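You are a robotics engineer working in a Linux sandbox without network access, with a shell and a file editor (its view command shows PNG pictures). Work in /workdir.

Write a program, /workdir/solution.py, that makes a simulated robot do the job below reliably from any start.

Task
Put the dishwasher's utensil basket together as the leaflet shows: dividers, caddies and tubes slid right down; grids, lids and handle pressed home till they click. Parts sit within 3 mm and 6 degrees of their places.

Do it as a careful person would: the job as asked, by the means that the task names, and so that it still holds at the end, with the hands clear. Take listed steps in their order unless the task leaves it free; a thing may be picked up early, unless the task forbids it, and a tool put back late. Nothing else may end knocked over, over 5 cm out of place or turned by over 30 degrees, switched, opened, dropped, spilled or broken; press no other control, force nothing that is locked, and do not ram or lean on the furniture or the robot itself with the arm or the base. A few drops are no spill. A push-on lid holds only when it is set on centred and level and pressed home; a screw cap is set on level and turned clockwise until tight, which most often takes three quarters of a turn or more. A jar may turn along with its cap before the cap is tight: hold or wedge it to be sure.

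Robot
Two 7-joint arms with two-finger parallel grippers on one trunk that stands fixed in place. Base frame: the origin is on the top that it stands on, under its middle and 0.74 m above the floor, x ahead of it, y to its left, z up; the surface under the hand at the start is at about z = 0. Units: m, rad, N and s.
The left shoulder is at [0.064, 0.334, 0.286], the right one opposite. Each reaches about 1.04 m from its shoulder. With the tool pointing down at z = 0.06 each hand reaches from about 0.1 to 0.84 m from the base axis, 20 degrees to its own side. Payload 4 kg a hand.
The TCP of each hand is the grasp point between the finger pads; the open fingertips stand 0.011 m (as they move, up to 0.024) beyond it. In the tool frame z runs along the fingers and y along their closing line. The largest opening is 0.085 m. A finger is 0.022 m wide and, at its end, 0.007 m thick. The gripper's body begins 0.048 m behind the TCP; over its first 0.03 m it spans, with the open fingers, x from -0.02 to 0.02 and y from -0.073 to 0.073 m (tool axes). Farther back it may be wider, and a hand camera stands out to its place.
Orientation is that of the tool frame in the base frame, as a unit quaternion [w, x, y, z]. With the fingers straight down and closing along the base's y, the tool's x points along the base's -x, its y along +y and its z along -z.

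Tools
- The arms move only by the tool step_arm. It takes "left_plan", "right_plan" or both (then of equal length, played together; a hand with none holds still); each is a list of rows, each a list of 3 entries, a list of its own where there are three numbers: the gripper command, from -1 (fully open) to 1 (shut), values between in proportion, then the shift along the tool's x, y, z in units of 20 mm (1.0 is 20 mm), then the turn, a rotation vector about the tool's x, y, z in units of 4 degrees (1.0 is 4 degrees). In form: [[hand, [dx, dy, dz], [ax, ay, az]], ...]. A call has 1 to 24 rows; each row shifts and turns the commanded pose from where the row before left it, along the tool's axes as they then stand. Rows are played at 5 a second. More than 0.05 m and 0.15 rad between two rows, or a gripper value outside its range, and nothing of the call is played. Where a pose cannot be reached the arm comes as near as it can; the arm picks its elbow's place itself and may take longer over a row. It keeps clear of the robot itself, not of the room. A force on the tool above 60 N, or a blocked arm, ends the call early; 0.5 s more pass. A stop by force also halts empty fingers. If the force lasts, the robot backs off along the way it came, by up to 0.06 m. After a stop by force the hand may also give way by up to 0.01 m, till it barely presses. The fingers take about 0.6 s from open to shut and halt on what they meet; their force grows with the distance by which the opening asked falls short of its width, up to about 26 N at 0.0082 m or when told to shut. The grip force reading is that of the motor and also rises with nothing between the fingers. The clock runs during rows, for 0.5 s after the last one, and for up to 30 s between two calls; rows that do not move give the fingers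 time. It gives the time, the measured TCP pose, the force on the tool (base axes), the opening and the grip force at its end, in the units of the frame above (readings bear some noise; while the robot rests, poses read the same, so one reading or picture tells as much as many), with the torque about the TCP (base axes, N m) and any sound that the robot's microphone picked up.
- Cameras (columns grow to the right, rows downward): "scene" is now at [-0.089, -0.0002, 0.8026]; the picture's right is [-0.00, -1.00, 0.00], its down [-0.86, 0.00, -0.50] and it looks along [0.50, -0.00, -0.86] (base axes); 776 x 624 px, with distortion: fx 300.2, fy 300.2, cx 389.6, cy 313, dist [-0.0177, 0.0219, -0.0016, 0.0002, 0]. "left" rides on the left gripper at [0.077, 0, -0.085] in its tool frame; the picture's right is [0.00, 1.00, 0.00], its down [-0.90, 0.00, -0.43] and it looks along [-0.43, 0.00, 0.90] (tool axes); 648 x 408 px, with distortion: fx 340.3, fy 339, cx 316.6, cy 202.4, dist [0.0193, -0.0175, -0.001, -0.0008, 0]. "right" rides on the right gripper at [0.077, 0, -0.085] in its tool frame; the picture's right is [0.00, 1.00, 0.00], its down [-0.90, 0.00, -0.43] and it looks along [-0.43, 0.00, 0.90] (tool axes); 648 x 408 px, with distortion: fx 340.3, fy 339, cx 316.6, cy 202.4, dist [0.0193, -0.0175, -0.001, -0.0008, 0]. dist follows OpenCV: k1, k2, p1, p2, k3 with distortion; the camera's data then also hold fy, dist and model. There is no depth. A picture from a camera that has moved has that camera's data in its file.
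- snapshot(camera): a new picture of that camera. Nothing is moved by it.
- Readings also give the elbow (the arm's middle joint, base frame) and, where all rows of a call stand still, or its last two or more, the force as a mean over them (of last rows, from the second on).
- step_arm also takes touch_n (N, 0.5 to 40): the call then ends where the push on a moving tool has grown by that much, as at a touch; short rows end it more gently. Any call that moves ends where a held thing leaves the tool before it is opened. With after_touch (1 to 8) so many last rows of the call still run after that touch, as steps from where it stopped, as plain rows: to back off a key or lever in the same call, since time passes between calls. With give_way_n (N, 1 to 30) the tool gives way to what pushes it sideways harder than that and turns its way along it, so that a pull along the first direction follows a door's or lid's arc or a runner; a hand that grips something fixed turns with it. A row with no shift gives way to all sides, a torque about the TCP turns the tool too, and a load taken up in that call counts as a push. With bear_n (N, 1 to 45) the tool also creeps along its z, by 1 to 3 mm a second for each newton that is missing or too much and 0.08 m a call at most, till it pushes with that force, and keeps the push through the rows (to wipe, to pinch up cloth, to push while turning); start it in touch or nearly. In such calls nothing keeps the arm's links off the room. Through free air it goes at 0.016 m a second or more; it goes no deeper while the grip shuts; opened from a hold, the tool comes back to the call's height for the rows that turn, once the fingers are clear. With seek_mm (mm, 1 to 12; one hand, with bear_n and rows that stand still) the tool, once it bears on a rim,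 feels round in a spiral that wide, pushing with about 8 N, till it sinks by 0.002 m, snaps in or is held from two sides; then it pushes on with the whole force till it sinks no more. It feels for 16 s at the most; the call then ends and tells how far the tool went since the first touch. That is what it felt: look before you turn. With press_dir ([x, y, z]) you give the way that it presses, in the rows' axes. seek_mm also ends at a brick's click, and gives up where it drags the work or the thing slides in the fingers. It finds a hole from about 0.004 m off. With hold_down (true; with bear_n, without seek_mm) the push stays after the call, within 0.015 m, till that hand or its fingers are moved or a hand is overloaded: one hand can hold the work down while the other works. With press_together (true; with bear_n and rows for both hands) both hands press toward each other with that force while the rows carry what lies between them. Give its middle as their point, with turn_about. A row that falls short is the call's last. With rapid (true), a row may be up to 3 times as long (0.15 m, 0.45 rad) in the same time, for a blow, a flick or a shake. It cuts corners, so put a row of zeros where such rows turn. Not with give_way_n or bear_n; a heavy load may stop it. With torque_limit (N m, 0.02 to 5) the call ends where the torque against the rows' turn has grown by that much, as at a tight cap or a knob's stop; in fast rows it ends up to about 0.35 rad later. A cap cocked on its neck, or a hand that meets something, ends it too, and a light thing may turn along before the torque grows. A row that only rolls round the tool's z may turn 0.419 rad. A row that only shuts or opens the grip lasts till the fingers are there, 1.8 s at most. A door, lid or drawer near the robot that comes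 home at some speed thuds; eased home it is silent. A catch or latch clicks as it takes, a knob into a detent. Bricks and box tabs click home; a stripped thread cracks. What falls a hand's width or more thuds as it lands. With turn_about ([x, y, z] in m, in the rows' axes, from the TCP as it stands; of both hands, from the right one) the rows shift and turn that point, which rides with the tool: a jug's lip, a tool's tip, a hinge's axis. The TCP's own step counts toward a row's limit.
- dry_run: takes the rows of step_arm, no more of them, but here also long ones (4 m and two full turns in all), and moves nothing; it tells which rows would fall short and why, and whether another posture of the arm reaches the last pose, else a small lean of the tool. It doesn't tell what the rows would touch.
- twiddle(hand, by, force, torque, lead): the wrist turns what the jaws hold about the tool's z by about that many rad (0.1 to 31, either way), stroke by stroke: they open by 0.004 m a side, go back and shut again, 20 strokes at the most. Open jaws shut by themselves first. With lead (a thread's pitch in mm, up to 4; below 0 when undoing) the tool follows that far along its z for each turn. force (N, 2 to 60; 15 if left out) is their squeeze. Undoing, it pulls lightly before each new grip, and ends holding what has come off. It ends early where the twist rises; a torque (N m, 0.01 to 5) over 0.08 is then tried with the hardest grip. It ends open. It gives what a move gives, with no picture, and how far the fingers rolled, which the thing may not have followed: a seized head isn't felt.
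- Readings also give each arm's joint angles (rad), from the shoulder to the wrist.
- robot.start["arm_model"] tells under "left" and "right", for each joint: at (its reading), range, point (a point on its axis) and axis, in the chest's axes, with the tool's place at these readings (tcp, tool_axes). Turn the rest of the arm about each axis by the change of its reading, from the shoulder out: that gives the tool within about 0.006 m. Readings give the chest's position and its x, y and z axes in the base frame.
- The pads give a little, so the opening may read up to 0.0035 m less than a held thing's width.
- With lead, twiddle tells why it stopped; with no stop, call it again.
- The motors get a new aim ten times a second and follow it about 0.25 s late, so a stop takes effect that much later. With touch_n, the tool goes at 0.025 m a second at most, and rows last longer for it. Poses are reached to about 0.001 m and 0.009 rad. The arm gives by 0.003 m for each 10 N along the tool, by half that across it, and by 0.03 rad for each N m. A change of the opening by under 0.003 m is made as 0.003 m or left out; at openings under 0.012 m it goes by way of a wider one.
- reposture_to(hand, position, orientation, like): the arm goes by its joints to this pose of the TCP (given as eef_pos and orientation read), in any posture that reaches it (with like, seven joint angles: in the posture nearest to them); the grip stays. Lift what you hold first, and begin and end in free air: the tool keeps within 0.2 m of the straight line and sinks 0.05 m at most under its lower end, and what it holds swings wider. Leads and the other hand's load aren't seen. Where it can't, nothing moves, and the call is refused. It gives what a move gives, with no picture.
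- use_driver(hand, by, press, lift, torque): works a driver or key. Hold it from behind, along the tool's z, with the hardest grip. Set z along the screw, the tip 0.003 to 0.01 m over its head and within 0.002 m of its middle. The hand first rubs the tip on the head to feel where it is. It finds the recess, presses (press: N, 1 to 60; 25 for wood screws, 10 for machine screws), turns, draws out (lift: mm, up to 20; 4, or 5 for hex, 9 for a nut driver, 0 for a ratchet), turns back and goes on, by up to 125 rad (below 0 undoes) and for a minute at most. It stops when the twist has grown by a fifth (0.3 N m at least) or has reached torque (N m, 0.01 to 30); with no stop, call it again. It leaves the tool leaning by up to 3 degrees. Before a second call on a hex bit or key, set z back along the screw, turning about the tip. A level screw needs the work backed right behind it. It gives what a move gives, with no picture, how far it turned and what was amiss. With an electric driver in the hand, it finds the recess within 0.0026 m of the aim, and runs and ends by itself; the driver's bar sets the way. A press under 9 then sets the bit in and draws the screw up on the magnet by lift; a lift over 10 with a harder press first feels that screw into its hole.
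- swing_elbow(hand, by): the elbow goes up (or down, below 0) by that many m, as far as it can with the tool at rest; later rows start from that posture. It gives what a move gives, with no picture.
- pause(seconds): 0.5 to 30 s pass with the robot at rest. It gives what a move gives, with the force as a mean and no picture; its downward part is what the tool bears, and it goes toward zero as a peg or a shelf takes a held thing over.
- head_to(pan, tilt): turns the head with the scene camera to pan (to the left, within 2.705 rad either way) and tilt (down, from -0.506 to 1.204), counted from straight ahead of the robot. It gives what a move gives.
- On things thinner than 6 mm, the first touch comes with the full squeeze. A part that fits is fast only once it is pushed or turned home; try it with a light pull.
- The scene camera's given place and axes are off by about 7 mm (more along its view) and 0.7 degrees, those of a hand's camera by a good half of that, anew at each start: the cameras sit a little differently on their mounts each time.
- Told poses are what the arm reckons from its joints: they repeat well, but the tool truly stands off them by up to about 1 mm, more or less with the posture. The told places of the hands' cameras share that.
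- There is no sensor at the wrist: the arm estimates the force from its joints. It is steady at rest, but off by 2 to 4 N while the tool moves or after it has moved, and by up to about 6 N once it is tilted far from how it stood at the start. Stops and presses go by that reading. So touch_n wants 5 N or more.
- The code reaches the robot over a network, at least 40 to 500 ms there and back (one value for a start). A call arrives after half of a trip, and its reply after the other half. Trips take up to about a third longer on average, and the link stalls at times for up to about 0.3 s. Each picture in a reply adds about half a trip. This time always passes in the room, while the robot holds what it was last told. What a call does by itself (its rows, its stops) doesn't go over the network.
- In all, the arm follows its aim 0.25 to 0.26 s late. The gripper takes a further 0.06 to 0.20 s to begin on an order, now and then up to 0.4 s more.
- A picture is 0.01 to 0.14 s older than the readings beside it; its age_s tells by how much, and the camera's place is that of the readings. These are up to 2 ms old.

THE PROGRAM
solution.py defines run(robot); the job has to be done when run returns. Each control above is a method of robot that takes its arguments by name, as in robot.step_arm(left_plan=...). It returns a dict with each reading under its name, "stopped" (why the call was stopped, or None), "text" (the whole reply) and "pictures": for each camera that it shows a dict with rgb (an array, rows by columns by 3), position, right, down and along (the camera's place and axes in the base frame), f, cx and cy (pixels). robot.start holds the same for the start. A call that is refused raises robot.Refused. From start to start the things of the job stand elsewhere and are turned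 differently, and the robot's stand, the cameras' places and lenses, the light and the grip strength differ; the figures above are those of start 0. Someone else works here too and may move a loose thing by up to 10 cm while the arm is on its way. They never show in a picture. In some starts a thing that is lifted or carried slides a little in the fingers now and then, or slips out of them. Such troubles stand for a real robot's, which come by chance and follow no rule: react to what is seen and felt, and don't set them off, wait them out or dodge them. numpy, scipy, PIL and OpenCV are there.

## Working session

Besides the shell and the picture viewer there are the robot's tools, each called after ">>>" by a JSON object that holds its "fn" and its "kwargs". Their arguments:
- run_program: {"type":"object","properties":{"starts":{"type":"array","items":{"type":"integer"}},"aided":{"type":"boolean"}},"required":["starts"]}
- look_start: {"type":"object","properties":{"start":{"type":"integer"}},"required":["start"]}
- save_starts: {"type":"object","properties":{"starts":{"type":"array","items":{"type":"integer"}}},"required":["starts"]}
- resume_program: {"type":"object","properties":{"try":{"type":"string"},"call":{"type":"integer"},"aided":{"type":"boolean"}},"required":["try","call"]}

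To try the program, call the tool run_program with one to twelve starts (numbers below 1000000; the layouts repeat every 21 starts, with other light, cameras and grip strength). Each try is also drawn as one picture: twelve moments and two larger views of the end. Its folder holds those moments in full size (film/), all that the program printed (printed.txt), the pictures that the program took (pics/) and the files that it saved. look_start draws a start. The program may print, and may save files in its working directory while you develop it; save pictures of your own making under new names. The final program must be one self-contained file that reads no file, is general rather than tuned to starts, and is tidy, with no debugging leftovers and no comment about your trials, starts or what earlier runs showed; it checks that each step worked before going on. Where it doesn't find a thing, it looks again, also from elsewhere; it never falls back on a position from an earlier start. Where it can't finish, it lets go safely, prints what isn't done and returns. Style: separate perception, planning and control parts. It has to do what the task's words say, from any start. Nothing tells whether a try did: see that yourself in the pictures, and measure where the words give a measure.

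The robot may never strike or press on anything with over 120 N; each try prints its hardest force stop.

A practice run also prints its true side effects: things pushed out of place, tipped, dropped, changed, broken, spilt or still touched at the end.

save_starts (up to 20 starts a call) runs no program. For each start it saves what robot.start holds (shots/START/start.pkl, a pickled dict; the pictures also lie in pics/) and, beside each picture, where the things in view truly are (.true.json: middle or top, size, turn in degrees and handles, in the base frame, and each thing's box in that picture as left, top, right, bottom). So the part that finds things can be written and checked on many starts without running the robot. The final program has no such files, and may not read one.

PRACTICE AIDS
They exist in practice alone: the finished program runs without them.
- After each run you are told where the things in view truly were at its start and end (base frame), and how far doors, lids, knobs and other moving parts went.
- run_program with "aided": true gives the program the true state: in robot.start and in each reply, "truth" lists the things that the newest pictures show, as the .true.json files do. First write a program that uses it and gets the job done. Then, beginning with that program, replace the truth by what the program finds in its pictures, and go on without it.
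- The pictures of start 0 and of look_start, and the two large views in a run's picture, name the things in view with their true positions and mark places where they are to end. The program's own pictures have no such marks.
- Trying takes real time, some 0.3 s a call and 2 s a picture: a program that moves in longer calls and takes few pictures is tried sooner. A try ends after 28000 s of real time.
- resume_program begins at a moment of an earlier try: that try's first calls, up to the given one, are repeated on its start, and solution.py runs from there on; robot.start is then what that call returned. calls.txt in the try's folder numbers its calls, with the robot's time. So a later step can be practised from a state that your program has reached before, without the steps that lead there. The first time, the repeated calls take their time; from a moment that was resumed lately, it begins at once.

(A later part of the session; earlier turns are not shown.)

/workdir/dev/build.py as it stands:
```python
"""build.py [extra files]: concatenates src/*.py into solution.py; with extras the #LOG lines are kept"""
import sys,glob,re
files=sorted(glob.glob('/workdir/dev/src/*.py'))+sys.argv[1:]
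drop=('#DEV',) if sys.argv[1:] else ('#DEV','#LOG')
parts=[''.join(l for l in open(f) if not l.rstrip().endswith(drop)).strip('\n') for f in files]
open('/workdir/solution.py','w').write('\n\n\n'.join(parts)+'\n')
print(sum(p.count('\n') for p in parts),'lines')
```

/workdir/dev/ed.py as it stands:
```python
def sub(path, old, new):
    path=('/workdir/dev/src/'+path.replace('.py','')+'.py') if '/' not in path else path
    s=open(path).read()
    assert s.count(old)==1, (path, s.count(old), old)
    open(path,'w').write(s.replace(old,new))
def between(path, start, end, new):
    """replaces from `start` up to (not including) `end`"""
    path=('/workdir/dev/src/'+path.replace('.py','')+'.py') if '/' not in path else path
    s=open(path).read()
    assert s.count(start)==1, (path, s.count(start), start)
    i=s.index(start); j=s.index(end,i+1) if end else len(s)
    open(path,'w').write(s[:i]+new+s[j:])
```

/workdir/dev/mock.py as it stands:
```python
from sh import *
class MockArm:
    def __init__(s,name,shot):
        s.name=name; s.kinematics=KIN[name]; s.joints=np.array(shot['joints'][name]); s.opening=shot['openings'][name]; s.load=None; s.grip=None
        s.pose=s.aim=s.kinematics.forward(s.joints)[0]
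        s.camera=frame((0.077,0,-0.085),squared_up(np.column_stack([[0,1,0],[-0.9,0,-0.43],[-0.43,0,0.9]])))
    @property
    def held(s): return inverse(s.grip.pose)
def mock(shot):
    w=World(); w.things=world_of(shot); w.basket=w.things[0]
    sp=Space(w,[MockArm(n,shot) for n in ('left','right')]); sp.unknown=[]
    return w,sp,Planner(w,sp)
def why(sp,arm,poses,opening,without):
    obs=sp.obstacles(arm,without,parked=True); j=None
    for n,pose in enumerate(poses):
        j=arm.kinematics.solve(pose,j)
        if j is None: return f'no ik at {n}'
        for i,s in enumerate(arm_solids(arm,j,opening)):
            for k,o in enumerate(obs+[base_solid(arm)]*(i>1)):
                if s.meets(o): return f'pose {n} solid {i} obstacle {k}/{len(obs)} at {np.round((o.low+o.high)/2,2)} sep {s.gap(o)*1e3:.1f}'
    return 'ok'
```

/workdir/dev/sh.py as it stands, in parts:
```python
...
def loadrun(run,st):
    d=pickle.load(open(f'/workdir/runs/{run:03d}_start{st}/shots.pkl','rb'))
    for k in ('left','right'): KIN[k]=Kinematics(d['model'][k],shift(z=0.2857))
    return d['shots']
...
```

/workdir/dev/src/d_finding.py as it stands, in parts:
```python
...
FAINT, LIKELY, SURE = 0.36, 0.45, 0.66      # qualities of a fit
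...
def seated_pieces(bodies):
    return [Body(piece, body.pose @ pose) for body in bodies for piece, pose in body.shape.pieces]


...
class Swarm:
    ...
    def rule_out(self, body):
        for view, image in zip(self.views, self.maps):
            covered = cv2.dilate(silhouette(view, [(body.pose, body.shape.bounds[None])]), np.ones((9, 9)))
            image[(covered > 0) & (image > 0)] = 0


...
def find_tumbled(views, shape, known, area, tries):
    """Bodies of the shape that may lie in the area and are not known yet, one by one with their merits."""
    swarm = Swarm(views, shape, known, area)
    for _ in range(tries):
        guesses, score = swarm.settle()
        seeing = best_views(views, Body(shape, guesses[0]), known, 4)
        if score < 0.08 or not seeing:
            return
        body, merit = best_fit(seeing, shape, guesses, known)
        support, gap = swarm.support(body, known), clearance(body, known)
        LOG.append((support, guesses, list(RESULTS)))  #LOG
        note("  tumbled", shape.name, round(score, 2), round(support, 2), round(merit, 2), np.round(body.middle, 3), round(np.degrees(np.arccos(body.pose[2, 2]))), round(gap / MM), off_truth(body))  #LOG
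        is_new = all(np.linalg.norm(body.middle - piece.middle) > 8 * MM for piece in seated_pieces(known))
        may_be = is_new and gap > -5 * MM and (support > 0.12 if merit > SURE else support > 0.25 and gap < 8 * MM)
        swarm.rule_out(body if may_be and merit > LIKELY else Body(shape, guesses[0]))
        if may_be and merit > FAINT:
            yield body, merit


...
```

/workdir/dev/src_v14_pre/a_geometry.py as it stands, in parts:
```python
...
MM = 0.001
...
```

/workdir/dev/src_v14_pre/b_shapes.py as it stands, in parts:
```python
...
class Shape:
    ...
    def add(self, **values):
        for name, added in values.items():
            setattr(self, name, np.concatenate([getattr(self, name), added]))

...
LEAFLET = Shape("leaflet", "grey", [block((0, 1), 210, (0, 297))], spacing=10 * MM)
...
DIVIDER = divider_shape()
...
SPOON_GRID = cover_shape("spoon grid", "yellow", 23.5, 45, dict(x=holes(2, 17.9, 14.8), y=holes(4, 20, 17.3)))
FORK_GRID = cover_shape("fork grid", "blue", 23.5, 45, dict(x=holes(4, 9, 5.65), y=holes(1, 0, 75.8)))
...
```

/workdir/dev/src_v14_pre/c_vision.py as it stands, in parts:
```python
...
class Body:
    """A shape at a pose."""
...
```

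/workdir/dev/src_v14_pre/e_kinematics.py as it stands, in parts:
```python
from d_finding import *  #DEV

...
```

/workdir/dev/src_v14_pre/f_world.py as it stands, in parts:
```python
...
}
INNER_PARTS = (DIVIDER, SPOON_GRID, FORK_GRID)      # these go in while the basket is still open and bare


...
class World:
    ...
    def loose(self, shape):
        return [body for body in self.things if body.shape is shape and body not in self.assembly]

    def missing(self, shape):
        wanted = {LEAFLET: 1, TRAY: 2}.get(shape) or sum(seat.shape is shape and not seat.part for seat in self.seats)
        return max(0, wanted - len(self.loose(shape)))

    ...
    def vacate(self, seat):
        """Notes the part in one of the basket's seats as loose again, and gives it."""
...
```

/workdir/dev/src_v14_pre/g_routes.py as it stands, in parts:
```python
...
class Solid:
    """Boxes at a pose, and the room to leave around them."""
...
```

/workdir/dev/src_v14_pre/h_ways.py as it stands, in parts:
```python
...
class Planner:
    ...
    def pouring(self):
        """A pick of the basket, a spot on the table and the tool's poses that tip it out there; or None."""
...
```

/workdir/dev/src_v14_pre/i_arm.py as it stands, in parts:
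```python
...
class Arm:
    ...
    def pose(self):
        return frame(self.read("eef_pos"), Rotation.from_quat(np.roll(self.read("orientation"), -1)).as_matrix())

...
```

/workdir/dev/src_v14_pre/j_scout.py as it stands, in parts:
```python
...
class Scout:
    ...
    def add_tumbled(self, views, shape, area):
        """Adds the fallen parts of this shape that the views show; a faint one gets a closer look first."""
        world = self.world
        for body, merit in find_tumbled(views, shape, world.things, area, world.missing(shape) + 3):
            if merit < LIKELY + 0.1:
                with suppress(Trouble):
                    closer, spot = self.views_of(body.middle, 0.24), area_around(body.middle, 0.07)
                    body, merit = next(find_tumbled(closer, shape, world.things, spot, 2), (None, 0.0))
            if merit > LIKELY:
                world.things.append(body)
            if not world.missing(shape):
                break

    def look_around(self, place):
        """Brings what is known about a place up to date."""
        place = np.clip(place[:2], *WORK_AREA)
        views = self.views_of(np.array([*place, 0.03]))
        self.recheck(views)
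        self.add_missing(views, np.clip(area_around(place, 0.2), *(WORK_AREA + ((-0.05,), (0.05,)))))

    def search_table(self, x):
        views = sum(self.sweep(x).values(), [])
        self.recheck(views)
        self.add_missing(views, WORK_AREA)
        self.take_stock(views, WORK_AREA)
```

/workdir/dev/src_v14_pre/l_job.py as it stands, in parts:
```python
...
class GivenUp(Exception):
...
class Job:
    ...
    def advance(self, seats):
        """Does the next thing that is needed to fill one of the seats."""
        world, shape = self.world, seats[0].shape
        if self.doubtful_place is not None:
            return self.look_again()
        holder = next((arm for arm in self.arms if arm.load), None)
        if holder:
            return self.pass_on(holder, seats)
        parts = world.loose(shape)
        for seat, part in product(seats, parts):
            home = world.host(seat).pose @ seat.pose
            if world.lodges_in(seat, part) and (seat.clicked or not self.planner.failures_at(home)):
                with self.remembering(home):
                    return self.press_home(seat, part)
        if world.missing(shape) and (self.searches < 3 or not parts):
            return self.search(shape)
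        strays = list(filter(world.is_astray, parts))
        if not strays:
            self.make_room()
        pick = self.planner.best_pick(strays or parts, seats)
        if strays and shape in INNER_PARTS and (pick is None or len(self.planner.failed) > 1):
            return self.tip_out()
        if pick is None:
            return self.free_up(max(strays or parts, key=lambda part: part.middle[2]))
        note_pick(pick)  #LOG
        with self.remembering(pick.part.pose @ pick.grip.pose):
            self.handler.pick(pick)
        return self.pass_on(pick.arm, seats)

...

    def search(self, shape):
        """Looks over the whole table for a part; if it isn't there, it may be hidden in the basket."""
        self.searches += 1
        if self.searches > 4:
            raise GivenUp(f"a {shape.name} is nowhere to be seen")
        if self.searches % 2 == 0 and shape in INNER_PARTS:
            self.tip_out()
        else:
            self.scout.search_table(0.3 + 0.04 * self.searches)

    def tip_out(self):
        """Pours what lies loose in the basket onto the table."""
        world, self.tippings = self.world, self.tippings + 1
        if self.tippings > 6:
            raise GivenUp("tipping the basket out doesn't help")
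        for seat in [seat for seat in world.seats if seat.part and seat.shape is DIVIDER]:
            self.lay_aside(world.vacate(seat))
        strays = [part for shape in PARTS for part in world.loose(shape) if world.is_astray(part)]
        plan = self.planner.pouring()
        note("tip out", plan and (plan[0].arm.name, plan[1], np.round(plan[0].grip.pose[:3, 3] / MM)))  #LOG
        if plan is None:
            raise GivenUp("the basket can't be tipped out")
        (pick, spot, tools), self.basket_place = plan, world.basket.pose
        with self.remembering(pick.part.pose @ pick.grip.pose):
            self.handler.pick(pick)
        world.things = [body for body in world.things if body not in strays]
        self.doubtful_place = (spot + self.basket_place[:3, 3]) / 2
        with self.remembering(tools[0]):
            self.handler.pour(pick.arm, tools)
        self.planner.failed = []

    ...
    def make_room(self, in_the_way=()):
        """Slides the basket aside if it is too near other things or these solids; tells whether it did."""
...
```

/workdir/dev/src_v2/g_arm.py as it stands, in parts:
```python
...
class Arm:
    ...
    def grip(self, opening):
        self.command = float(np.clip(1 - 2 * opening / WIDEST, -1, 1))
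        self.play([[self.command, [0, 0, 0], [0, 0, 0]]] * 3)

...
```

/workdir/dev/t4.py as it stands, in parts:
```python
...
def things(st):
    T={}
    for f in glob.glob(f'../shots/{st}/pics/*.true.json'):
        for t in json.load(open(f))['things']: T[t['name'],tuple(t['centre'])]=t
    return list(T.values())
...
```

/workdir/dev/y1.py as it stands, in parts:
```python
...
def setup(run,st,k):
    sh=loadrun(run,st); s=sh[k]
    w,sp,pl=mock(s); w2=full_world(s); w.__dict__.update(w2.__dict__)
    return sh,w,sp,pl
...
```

View /tmp/o.png

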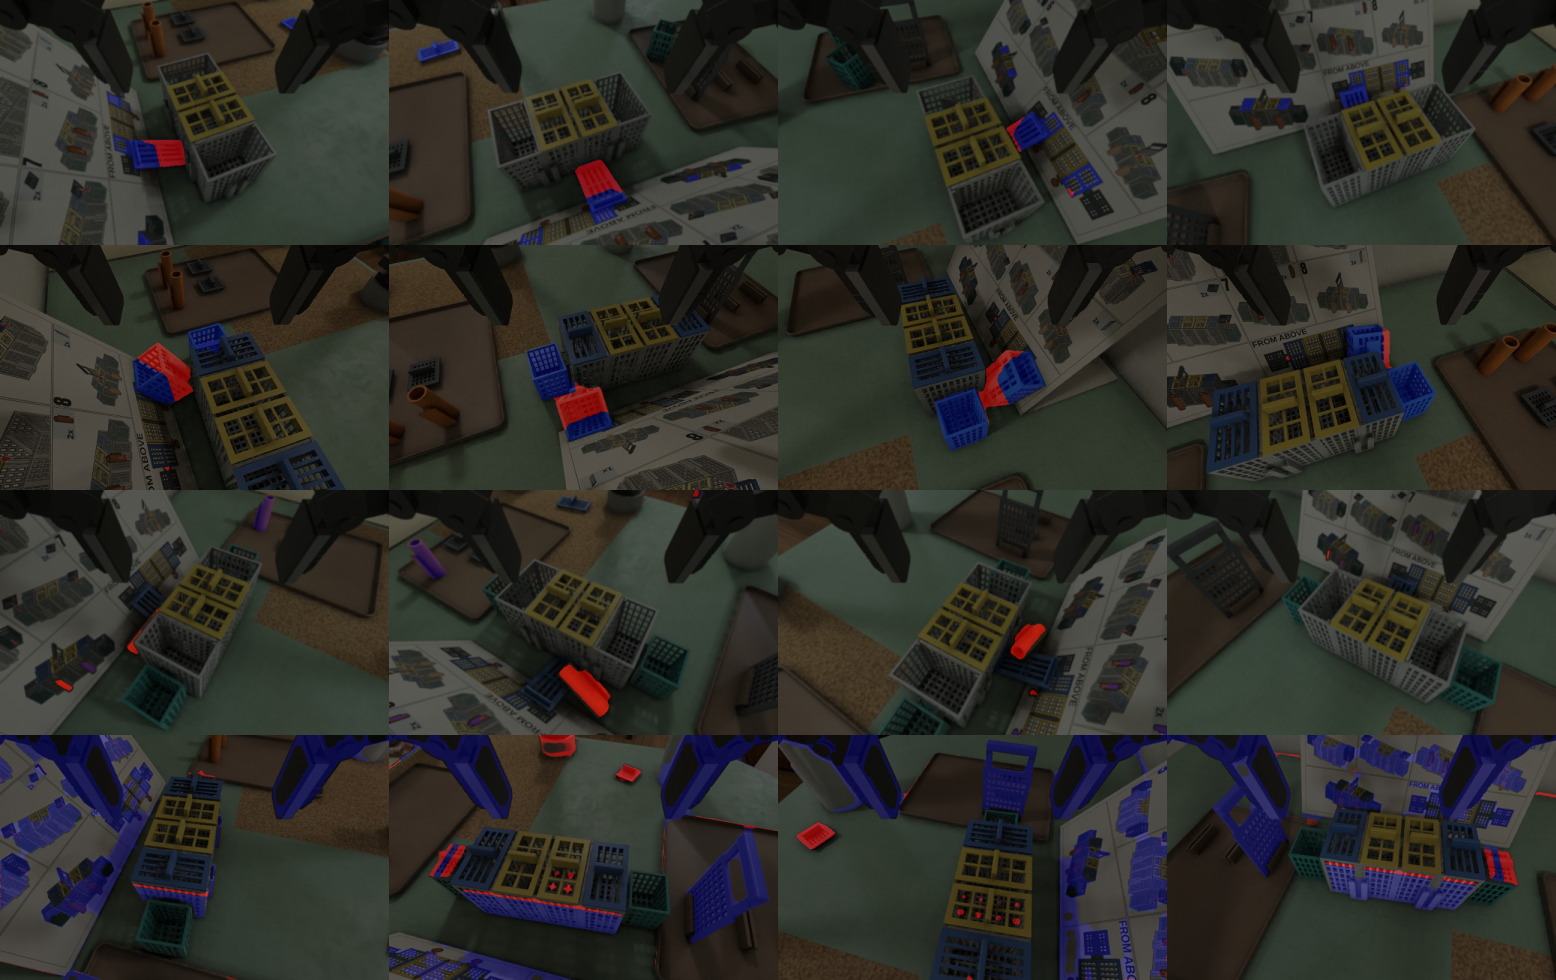

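```bash
cd /workdir/dev; cp src_v14_pre/d_finding.py src/d_finding.py; python3 - <<'E'
from ed import *
sub('d_finding','''        is_new = all(np.linalg.norm(body.middle - piece.middle) > 8 * MM for piece in seated_pieces(known))
        may_be = is_new and gap > -5 * MM and (support > 0.12 if merit > SURE else support > 0.25 and gap < 8 * MM)
        swarm.rule_out(body if may_be and merit > LIKELY else Body(shape, guesses[0]))
        if may_be and merit > FAINT:
            yield body, merit
''','''        is_new = all(np.linalg.norm(body.middle - piece.middle) > 8 * MM for piece in seated_pieces(known))
        may_be = is_new and gap > -5 * MM and (support > 0.12 if merit > SURE else support > 0.25 and gap < 8 * MM)
        swarm.rule_out(body if may_be and merit > LIKELY else Body(shape, guesses[0]))
        if merit > FAINT and (may_be or is_new and support > 0.45):
            yield body, merit if may_be else FAINT
''')
sub('j_scout','''                    body, merit = next(find_tumbled(closer, shape, world.things, spot, 2), (None, 0.0))
''','''                    results = find_tumbled(closer, shape, world.things, spot, 2)
                    body, merit = next((result for result in results if result[1] > LIKELY), (None, 0.0))
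''')
sub('f_world','''INNER_PARTS = (DIVIDER, SPOON_GRID, FORK_GRID)      # these go in while the basket is still open and bare
''','''INNER_PARTS = (DIVIDER, SPOON_GRID, FORK_GRID)      # these go in before anything hangs on the basket
POURED_PARTS = (DIVIDER, SPOON_GRID)                # these may fall deeper into it than the fingers reach
''')
sub('l_job','''        if strays and shape in INNER_PARTS and (pick is None or len(self.planner.failed) > 1):
''','''        if strays and shape in POURED_PARTS and (pick is None or len(self.planner.failed) > 1):
''')
between('l_job','    def search(self, shape):','    def tip_out(self):','''    def search(self, shape):
        """Looks for a part around the basket and over the whole table; it may be hidden in the basket or behind it."""
        world, self.searches = self.world, self.searches + 1
        if self.searches > 7:
            raise GivenUp(f"a {shape.name} is nowhere to be seen")
        if self.searches % 2:
            self.scout.look_around(world.basket.middle)
            if world.missing(shape):
                self.scout.search_table(0.32 + 0.02 * self.searches)
        elif shape in POURED_PARTS:
            self.tip_out()
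        else:
            self.make_room([Solid(leaflet.pose, LEAFLET.hull, 0.11) for leaflet in world.loose(LEAFLET)])

''')
E
grep -n "def between" -A8 ed.py; grep -n "def search" -A18 src/l_job.py; cat src/k_fitter.py
```

```text
6:def between(path, start, end, new):
7-    """replaces from `start` up to (not including) `end`"""
8-    path=('/workdir/dev/src/'+path.replace('.py','')+'.py') if '/' not in path else path
9-    s=open(path).read()
10-    assert s.count(start)==1, (path, s.count(start), start)
11-    i=s.index(start); j=s.index(end,i+1) if end else len(s)
12-    open(path,'w').write(s[:i]+new+s[j:])
149:    def search(self, shape):
150-        """Looks for a part around the basket and over the whole table; it may be hidden in the basket or behind it."""
151-        world, self.searches = self.world, self.searches + 1
152-        if self.searches > 7:
153-            raise GivenUp(f"a {shape.name} is nowhere to be seen")
154-        if self.searches % 2:
155-            self.scout.look_around(world.basket.middle)
156-            if world.missing(shape):
157-                self.scout.search_table(0.32 + 0.02 * self.searches)
158-        elif shape in POURED_PARTS:
159-            self.tip_out()
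160-        else:
161-            self.make_room([Solid(leaflet.pose, LEAFLET.hull, 0.11) for leaflet in world.loose(LEAFLET)])
162-
163-    def tip_out(self):
164-        """Pours what lies loose in the basket onto the table."""
165-        world, self.tippings = self.world, self.tippings + 1
166-        if self.tippings > 6:
167-            raise GivenUp("tipping the basket out doesn't help")
from j_scout import *  #DEV


# ======================================================================
# Control: taking hold and letting go
# ======================================================================

class Handler:
    def __init__(self, world, space, pilot):
        self.world, self.space, self.pilot = world, space, pilot

    def see(self, views, body):
        """Updates the pose of a thing that is about where it was; tells whether the views show it there."""
        others = [other for other in self.world.things if other is not body]
        standing = body in self.world.assembly
        if standing:
            self.world.put(body, levelled(body.pose))
        seen, merit = follow(views, body, others, STANDING if standing else STILL if is_upright(body) else LYING)
        if body.shape in (CADDY, TUBE) and not standing and merit > 0.7 * LIKELY:
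            turned, turned_merit = check_turn(views, seen, others)
            side_on = abs(body.pose[:3, 2] @ views[0].tool[:3, 2]) < 0.7
            if turned_merit > merit + CLEARLY * side_on and gap_between(seen.pose, turned.pose)[1] > 4 * DEG:
                seen, merit = turned, turned_merit
        STATE['host'] = merit  #LOG
        if not standing or merit < LIKELY:  #LOG
            note("see", body.shape.name, round(merit, 2), tw(body.pose, seen.pose), off_truth(seen))  #LOG
        if merit < LIKELY + 0.1 * (not standing):
            return False
        self.world.put(body, seen.pose)
        return True

    def see_from_aside(self, arm, body):
        """A picture of the body from another side than the hand's camera is on."""
        obstacles, side = self.space.obstacles(arm), heading(arm.aim)
        poses = (look_pose(arm, body.middle, side + turned * DEG, 55 * DEG, 0.3)
                 for turned in (60, -60, 120, -120, 180))
        return [self.pilot.picture_from(arm, pose)
                for pose in islice((pose for pose in poses if self.space.reachable(arm, pose, obstacles)), 1)]

    def close_in(self, arm, body, grip):
        """Brings the open hand before the body, as a last look shows it."""
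        start, views = body.pose, []
        for _ in range(3):
            before = body.pose
            views.append(self.pilot.picture_from(arm, body.pose @ grip.backed()))
            if not self.see(views, body):
                views += self.see_from_aside(arm, body) if len(views) == 1 else []
                if not self.see(views, body):
                    raise Trouble(f"the {body.shape.name} isn't where it was", body.middle)
            distance, angle = gap_between(start @ grip.pose, body.pose @ grip.pose)
            if distance > 12 * MM or angle > 12 * DEG:
                raise Trouble(f"the {body.shape.name} isn't as it was")
            distance, angle = gap_between(before @ grip.pose, body.pose @ grip.pose)
            if distance < 2.5 * MM and angle < 3 * DEG:
                break
        self.pilot.travel(arm, body.pose @ grip.backed())

    @staticmethod
    def straddle(arm, goal, grip):
        """Gets the fingers over a thing that is barely narrower than they open: one goes first and nudges it."""
        tip = shift(0, grip.opening / 2, fingertip(grip.opening))
        rolled = tip @ turn(x=6 * DEG) @ inverse(tip)
        outside = goal @ shift(y=4 * MM) @ rolled
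        arm.feel(outside @ shift(z=-25 * MM), outside @ shift(z=-6 * MM))
        arm.feel(outside @ shift(z=4 * MM), stride=1 * MM)
        nudged = frame(-7 * MM * goal[:3, 1]) @ arm.aim
        arm.feel(nudged, nudged @ inverse(rolled), stride=2 * MM, touch=12.0)

    def take_hold(self, arm, body, grip):
        arm.set_fingers(grip.opening)
        self.close_in(arm, body, grip)
        self.pilot.ensure_room(arm, body.pose @ grip.backed(0.1), [body])
        start, goal = arm.aim, body.pose @ grip.pose
        if grip.opening - grip.width < 5 * MM:
            self.straddle(arm, goal, grip)
        else:
            arm.feel(goal)
        if gap_between(arm.pose, goal)[0] < 6 * MM:
            arm.set_fingers(grip.width - 12 * MM)
            note("gripped", arm.opening, tw(goal, arm.pose))  #LOG
            if arm.has_between_pads(grip.width):
                arm.load, arm.grip = body, grip
                return
        note("missed", arm.opening, tw(goal, arm.pose))  #LOG
        arm.set_fingers(grip.opening)
        arm.move(start, stride=12 * MM)
        raise Trouble(f"the fingers didn't close on the {body.shape.name}", body.middle)

    def pick(self, pick):
        self.pilot.make_way_for(pick.arm)
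        self.take_hold(pick.arm, pick.part, pick.grip)
        pick.arm.rise(20 * MM, stride=7 * MM)

    def draw_out(self, pick):
        """Takes a part out of its slot, going by where the basket is seen."""
        arm, basket = pick.arm, self.world.basket
        self.pilot.make_way_for(arm)
        self.take_hold(arm, basket, replace(pick.grip, pose=inverse(basket.pose) @ pick.part.pose @ pick.grip.pose))
        arm.load, arm.grip = pick.part, pick.grip
        arm.rise(HANDLING[pick.part.shape].mouth + 10 * MM, stride=7 * MM)

    def see_held(self, arm, views):
        """Updates how the load lies in the hand; tells whether the views show it."""
        body, tool = arm.load, views[0].tool
        merit = see_in_hand(views, body, arm.held, self.world.things)
        STATE['held'] = merit  #LOG
        if merit > LIKELY:
            self.update_grip(arm, tool)
        body.pose = tool @ arm.held
        return merit > LIKELY

    @staticmethod
    def update_grip(arm, tool):
        """Goes by where the load was last seen, with the tool at this pose."""
        arm.grip = arm.grip.slid_to(inverse(between_pads(arm.load, inverse(tool) @ arm.load.pose, arm.held)))

    @staticmethod
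    def let_go(arm, share=1.0):
        """Opens the fingers a little and draws them off."""
        body, grip, arm.load = arm.load, arm.grip, None
        arm.set_fingers(grip.width + 10 * MM)
        arm.move(frame(share * body.pose[:3, :3] @ grip.retreat) @ arm.aim, stride=12 * MM)

    def set_down(self, arm, goal):
        """Lowers the load to the table."""
        self.pilot.make_way_for(arm)
        self.see_held(arm, [self.pilot.picture_from(arm, shift(z=30 * MM) @ goal @ arm.grip.pose)])
        self.pilot.ensure_room(arm, shift(z=6 * MM) @ goal @ arm.grip.pose)
        arm.feel(*(shift(z=height) @ goal @ arm.grip.pose for height in (20 * MM, -8 * MM)), stride=2 * MM)
        arm.rise(1 * MM)
        self.let_go(arm)

    def set_down_below(self, arm):
        """Lowers the load onto whatever is under it."""
        arm.feel(shift(z=-arm.load.middle[2]) @ arm.aim)
        self.let_go(arm)

    def hand_over(self, arm, placing):
        taker, part = self.space.other(arm), arm.load
        self.pilot.make_way_for(arm)
        self.pilot.travel(arm, placing.goal @ arm.grip.pose)
        taker.set_fingers(placing.taking.opening)
        self.see_held(arm, [self.pilot.picture(arm),
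                            self.pilot.picture_from(taker, part.pose @ placing.taking.backed(2))])
        taker.feel(part.pose @ placing.taking.backed())
        try:
            self.take_hold(taker, part, placing.taking)
        except Trouble:
            self.update_grip(arm, arm.pose)
            raise
        self.let_go(arm, share=2)

    def drag(self, pick, move):
        """Bears on a part with the shut fingers and draws it along the table."""
        arm, part = pick.arm, pick.part
        self.pilot.make_way_for(arm)
        arm.set_fingers(0)
        self.close_in(arm, part, pick.grip)
        arm.feel(*(shift(z=height) @ part.pose @ pick.grip.pose for height in (8 * MM, -25 * MM)), stride=2 * MM)
        note("  bearing", arm.read("ft_force"), arm.pose[:3, 3])  #LOG
        arm.move(frame(move) @ arm.aim, stride=3 * MM, bear_n=8.0, press_dir=(-arm.aim[2, :3]).tolist())
        note("  bearing", arm.read("ft_force"), arm.pose[:3, 3])  #LOG
        arm.aim = arm.pose
        part.pose = frame(move) @ part.pose
        arm.rise(40 * MM)

    def slide_basket(self, pick, goal):
        arm, basket = pick.arm, self.world.basket
        self.pilot.make_way_for(arm)
        self.take_hold(arm, basket, pick.grip)
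        start = basket.pose
        arm.feel(goal @ pick.grip.pose, touch=12.0)
        self.let_go(arm)
        reached, basket.pose = basket.pose, start
        self.world.put(basket, reached)
        self.see([self.pilot.picture(arm)], basket)
        note("slid", round(STATE['host'], 2), tw(goal, basket.pose))  #LOG

    def pour(self, arm, tools):
        """Takes the held basket through these poses of the tool, and back at the height of the last one."""
        self.pilot.travel(arm, tools[0])
        for tool in tools[1:]:
            self.swing_with(arm, tool)
            arm.picture()  #LOG
        for tool in tools[-4::-2]:
            self.swing_with(arm, shift(z=max(0.0, (tools[-1] - tool)[2, 3])) @ tool)

    @staticmethod
    def swing_with(arm, goal):
        joints = arm.kinematics.solve(goal, arm.joints)
        if joints is None or arm.swing(joints, goal):
            arm.feel(goal, touch=20.0)


# ======================================================================
# Control: putting a part into its seat
# ======================================================================

# Shifts of the aim, in the part's x and y, for one try after another.
TRIES = np.array([(0, 0), (0, 0), (1, 0), (-1, 0), (0, 1), (0, -1), (2, 0), (-2, 0)]) * MM


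class Fitter:
    def __init__(self, world, space, pilot, handler):
        self.world, self.space, self.pilot, self.handler = world, space, pilot, handler

    def agree_on_basket(self, views):
        """Brings the views in line with one another by the basket, which they all show."""
        world, told = self.world, [view.pose for view in views]
        others = [body for body in world.things if body is not world.basket]
        for _ in range(2):
            seen = Body(world.basket.shape, levelled(world.basket.pose))
            merit = register(views, seen, others)
            STATE['host'] = merit  #LOG
            if merit > LIKELY + 0.1:
                return world.put(world.basket, seen.pose)
            note("basket?", round(merit, 2), tw(world.basket.pose, seen.pose))  #LOG
            for view, pose in zip(views, told):
                view.pose = pose
            self.handler.see(views, world.basket)
        raise Trouble("the basket isn't where it was", world.basket.middle)

    def see_host(self, views, seat):
        self.agree_on_basket(views)
        if seat.on:
            seat.on.part.pose = self.world.basket.pose @ seat.on.pose
            fit_alone(views, seat.on.part, self.world.things, HANGING, REGISTERED)

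    def look_at_work(self, cameras, seat):
        """Sees the held part and its seat's host in the same pictures; gives the part's pose."""
        world, arm, part, host = self.world, cameras[0], cameras[0].load, self.world.host(seat)
        views = [self.pilot.picture(each) for each in cameras]
        held, before = arm.held, host.pose  #LOG
        self.see_host(views, seat)
        views[0].tool = tool = views[0].pose @ inverse(arm.camera @ arm.mount)
        if not (self.handler.see_held(arm, views) and arm.grip.seating):
            arm.grip = replace(arm.grip, seating=False)
            arm.feel(shift(z=60 * MM) @ arm.aim, touch=15.0)
            raise Trouble(f"the {part.shape.name} isn't held as it was")
        seen = Body(host.shape, host.pose)
        fit(views, {part: Play(tool, in_hand_spread(part)), seen: Play(seen.pose, HANGING if seat.on else STANDING)},
            [body for body in world.things if body is not host], work_spreads(views))
        world.put(host, seen.pose)
        note("work", np.round([STATE['held'], STATE['host']], 2), "held", tw(held, inverse(tool) @ part.pose), "host", tw(before, host.pose))  #LOG
        return part.pose

    def line_up(self, cameras, seat, wanted, key):
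        """Brings the held part to the wanted pose, which is given in the frame of the seat's host."""
        arm, host = cameras[0], self.world.host(seat)
        for leeway in np.arange(0.6, 1.1, 0.1) * MM:
            pose = self.look_at_work(cameras, seat)
            miss = twist_between(pose @ key, host.pose @ wanted @ key)
            note("  miss", tw(wanted @ key, inverse(host.pose) @ pose @ key))  #LOG
            turned = np.abs(miss[3:]).max() > (0.6 if HANDLING[arm.load.shape].plate else 1.2) * DEG
            if not turned and np.abs(miss[:2]).max() < leeway and abs(miss[2]) < 1.2 * MM:
                break
            arm.feel(host.pose @ wanted @ inverse(pose) @ arm.aim if turned else frame(miss[:3].round(3)) @ arm.aim)

    def post_watcher(self, arm, ready, seated):
        """Brings the other hand's camera to see the held part at its seat; gives the hands that look."""
        watcher, shape = self.space.other(arm), arm.load.shape
        points = [HANDLING[shape].key + 8 * MM * corners_of(np.array([[-1] * 3, [1] * 3])), corners_of(shape.bounds)]
        watcher.set_fingers(WIDEST)
        poses = self.space.watch_poses(watcher, apply(ready, np.concatenate(points)), seated @ arm.grip.pose)
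        for pose in islice(poses, 3):
            with suppress(Trouble):
                self.pilot.travel(watcher, pose)
                note("  watcher", np.round(pose[:3, 3], 2))  #LOG
                return [arm, watcher]
        note("  watcher", False)  #LOG
        self.pilot.park(watcher)
        return [arm]

    def put_in(self, arm, seat, goal):
        """Lines the held part up with its seat and slides it down; gives the hands that look on."""
        host, handling = self.world.host(seat), HANDLING[seat.shape]
        mouth, camera_side = handling.mouth, arm.grip.pose[1, 0] > 0
        key = (HALF_TURN if handling.plate and not camera_side else np.eye(4)) @ frame(handling.key)

        def place(height, along=0.0, tilt=0.0, out=0.0):
            return shift(z=height) @ goal @ key @ shift(out, along) @ turn(x=-tilt) @ inverse(key)

        corner_first = (-1.3 * MM, 4 * DEG) if handling.plate else (0.0, 0.0)
        ready, aside = place(mouth + 5 * MM, *corner_first), 4 * MM * handling.railed
        high = place(CARRY_HEIGHT - (host.pose @ goal)[2, 3], *corner_first, out=aside)
        entry = [place(mouth - 5 * MM)]
        if handling.plate:
            entry = [place(mouth - 1.5 * MM, *corner_first), place(mouth - 4 * MM, 0.7 * MM, 4 * DEG),
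                     place(mouth - 8 * MM, 1.2 * MM, 4 * DEG), place(mouth - 9 * MM, 0.8 * MM)]
        self.pilot.make_way_for(arm)
        self.pilot.travel(arm, host.pose @ high @ arm.grip.pose)
        cameras = self.post_watcher(arm, host.pose @ ready, host.pose @ goal)
        way_down = [high, place(mouth + 5 * MM, *corner_first, out=aside)]
        for change in TRIES:
            self.look_at_work(cameras, seat)
            self.pilot.ensure_room(arm, host.pose @ goal @ arm.grip.pose)
            arm.feel(*(host.pose @ pose @ arm.grip.pose for pose in way_down))
            way_down = way_down[-1:]
            self.line_up(cameras, seat, ready, key)
            lined_up, base = arm.aim, shift(*change) @ inverse(host.pose @ ready) @ arm.aim
            stopped = arm.feel(*(host.pose @ pose @ base for pose in (ready, *entry)), stride=1 * MM)
            note("  entry", stopped and stopped[:30], tw(goal, inverse(host.pose) @ arm.pose @ arm.held))  #LOG
            if not stopped and self.slide_down(arm, host.pose @ goal @ key, key):
                return cameras
            arm.move(shift(z=(lined_up - arm.aim)[2, 3] + 4 * MM) @ arm.aim, stride=5 * MM)
        raise Trouble(f"the {seat.shape.name} doesn't go in", host.middle)

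    @staticmethod
    def slide_down(arm, key_goal, key):
        """Lowers the part till it stands on something; tells whether it has gone in."""
        def height():
            return (arm.load.pose @ key - key_goal)[2, 3]

        for _ in range(3):
            if height() < 12 * MM or not arm.feel(shift(z=8 * MM - height()) @ arm.aim, stride=4 * MM):
                arm.feel(shift(z=-10 * MM - height()) @ arm.aim, stride=1 * MM)
            note("  down", round(height() / MM, 1), arm.read("ft_force"))  #LOG
            if height() < 3.5 * MM:
                return True
            if height() > HANDLING[arm.load.shape].mouth - 15 * MM:
                return False
        return height() < 20 * MM

    def confirm(self, views, seat, part):
        """Notes the seat as filled if the part has clicked or the views show it right down."""
        world, host = self.world, self.world.host(seat)
        self.see_host(views, seat)
        home = min((host.pose @ seat.pose @ way for way in HANDLING[part.shape].turns),
                   key=lambda pose: gap_between(pose, part.pose)[1])
        merit = see_in_seat(views, part, home, world.things)
        note("  seat", round(merit, 2), np.round(self.world.offset(seat, part) / ((MM,) * 3 + (DEG,) * 3), 1), off_truth(part))  #LOG
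        if not (seat.clicked or merit > (FAINT if part.shape is DIVIDER else LIKELY) and world.is_home(seat, part)):
            raise Trouble(f"the {part.shape.name} isn't home", part.middle)
        world.fill(seat, part)

    @staticmethod
    @contextmanager
    def listening(arm, seat):
        """Takes a click that is heard meanwhile as the seat's."""
        arm.clicked = False
        try:
            yield
        finally:
            seat.clicked |= arm.clicked and HANDLING[seat.shape].clicks

    def mount(self, arm, placing):
        part, seat, clicks = arm.load, placing.seat, HANDLING[arm.load.shape].clicks
        with self.listening(arm, seat):
            cameras = self.put_in(arm, seat, placing.goal)
            if clicks:
                arm.press(32.0)
                note("  pressed", arm.clicked)  #LOG
            self.handler.let_go(arm, share=1.15)
        if clicks and not seat.clicked:
            raise Trouble(f"the {part.shape.name} didn't click", part.middle)
        self.confirm([self.pilot.picture(each) for each in cameras], seat, part)

    def press_home(self, pick, seat):
        """Presses on the top of a part that sits loosely in its seat, with the fingers shut."""
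        arm, part, shape = pick.arm, pick.part, pick.part.shape
        self.pilot.make_way_for(arm)
        arm.set_fingers(0)
        self.pilot.travel(arm, part.pose @ pick.grip.backed())
        start, top = arm.aim, (-23.5 * MM * (shape is CADDY) - 10.5 * MM * (shape is TUBE), 0, shape.bounds[1, 2])
        touching = frame(apply(part.pose, top), start[:3, :3]) @ shift(z=-fingertip(0))
        with self.listening(arm, seat):
            arm.feel(shift(z=15 * MM) @ touching, shift(z=-15 * MM) @ touching, stride=2 * MM)
            lowest = arm.press(32.0 if HANDLING[shape].clicks else 15.0)
            note("  pressed on", arm.clicked, round(((lowest - touching)[2, 3] + self.world.offset(seat, part)[2]) / MM, 1))  #LOG
            arm.move(start, stride=12 * MM)
        if (touching - lowest)[2, 3] > self.world.offset(seat, part)[2] + 6 * MM:
            raise Trouble(f"no {shape.name} is to be felt in its seat", part.middle)
```

```bash
cd /workdir/dev; cat > w12.py <<'E'
from y1 import *
import re,glob
seen=set()
for d in sorted(glob.glob('/workdir/runs/0[2-4]*'))[::-1]:
    run,st=map(int,re.findall(r'(\d+)_start(\d+)',d)[0])
    if st%21 in seen: continue
    try: sh=loadrun(run,st)
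    except Exception: continue
    ks=[k for k,s in enumerate(sh) if sum(s['seats'])==3 and len(s['seats'])==13 and not s['load']]
    if not ks: continue
    seen.add(st%21)
    sh,w,sp,pl=setup(run,st,ks[0]); out=[]
    for keep in (True,False):
        sh,w,sp,pl=setup(run,st,ks[0])
        w.things=[b for b in w.things if b.shape is not SPOON_GRID]
        for seat in w.seats[:2]:
            p=w.vacate(seat)
            if not keep: w.things.remove(p)
        t=time.time(); plan=pl.pouring(); out.append(plan and (plan[0].arm.name,np.round(plan[0].grip.pose[:3,3]*1e3).tolist(),round(time.time()-t)))
    print(run,st,st%21,[bool(s.part) for s in w.seats[2:4]],out,flush=True)
E
python3 w12.py
```

```text
42 121 16 [True, False] [('left', [-21.0, -42.0, 105.0], 2), ('left', [-65.0, -42.0, 98.0], 3)]
42 120 15 [True, False] [None, ('left', [-58.0, -42.0, 98.0], 2)]
42 119 14 [True, False] [None, ('left', [-58.0, -42.0, 98.0], 2)]
42 116 11 [True, False] [None, ('left', [-58.0, -42.0, 98.0], 2)]
42 115 10 [True, False] [('right', [-21.0, -42.0, 105.0], 3), ('right', [-58.0, -42.0, 98.0], 3)]
42 113 8 [True, False] [('left', [-21.0, -42.0, 105.0], 2), ('right', [73.0, -42.0, 105.0], 5)]
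41 118 13 [True, False] [None, ('right', [73.0, -42.0, 105.0], 4)]
41 117 12 [True, False] [('right', [-21.0, -42.0, 105.0], 2), ('right', [-58.0, -42.0, 98.0], 3)]
41 114 9 [False, True] [('left', [21.0, -42.0, 105.0], 2), ('left', [58.0, -42.0, 98.0], 3)]
39 112 7 [True, False] [('left', [-21.0, -42.0, 105.0], 3), ('right', [73.0, -42.0, 105.0], 6)]
39 111 6 [True, False] [('left', [-21.0, -42.0, 105.0], 2), ('left', [-58.0, -42.0, 98.0], 2)]
39 110 5 [True, False] [('left', [-21.0, -42.0, 105.0], 2), ('left', [-58.0, -42.0, 98.0], 2)]
39 109 4 [True, False] [None, ('right', [73.0, -42.0, 105.0], 4)]
39 108 3 [True, False] [None, ('left', [-58.0, -42.0, 98.0], 2)]
39 107 2 [True, False] [('right', [-21.0, -42.0, 105.0], 2), ('right', [-21.0, -42.0, 105.0], 5)]
36 106 1 [True, False] [('left', [-21.0, -42.0, 105.0], 2), ('left', [-73.0, -42.0, 105.0], 5)]
36 105 0 [True, False] [None, ('right', [-46.0, -42.0, 98.0], 6)]
36 103 19 [True, False] [None, ('left', [-65.0, -42.0, 98.0], 3)]
36 102 18 [True, False] [('left', [-21.0, -42.0, 105.0], 2), ('left', [-58.0, -42.0, 98.0], 2)]
36 101 17 [True, False] [('left', [-21.0, -42.0, 105.0], 2), ('left', [-58.0, -42.0, 98.0], 2)]
```

```bash
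cd /workdir/dev; python3 build.py exp/log.py exp/inject.py
```

```text
3127 lines
```

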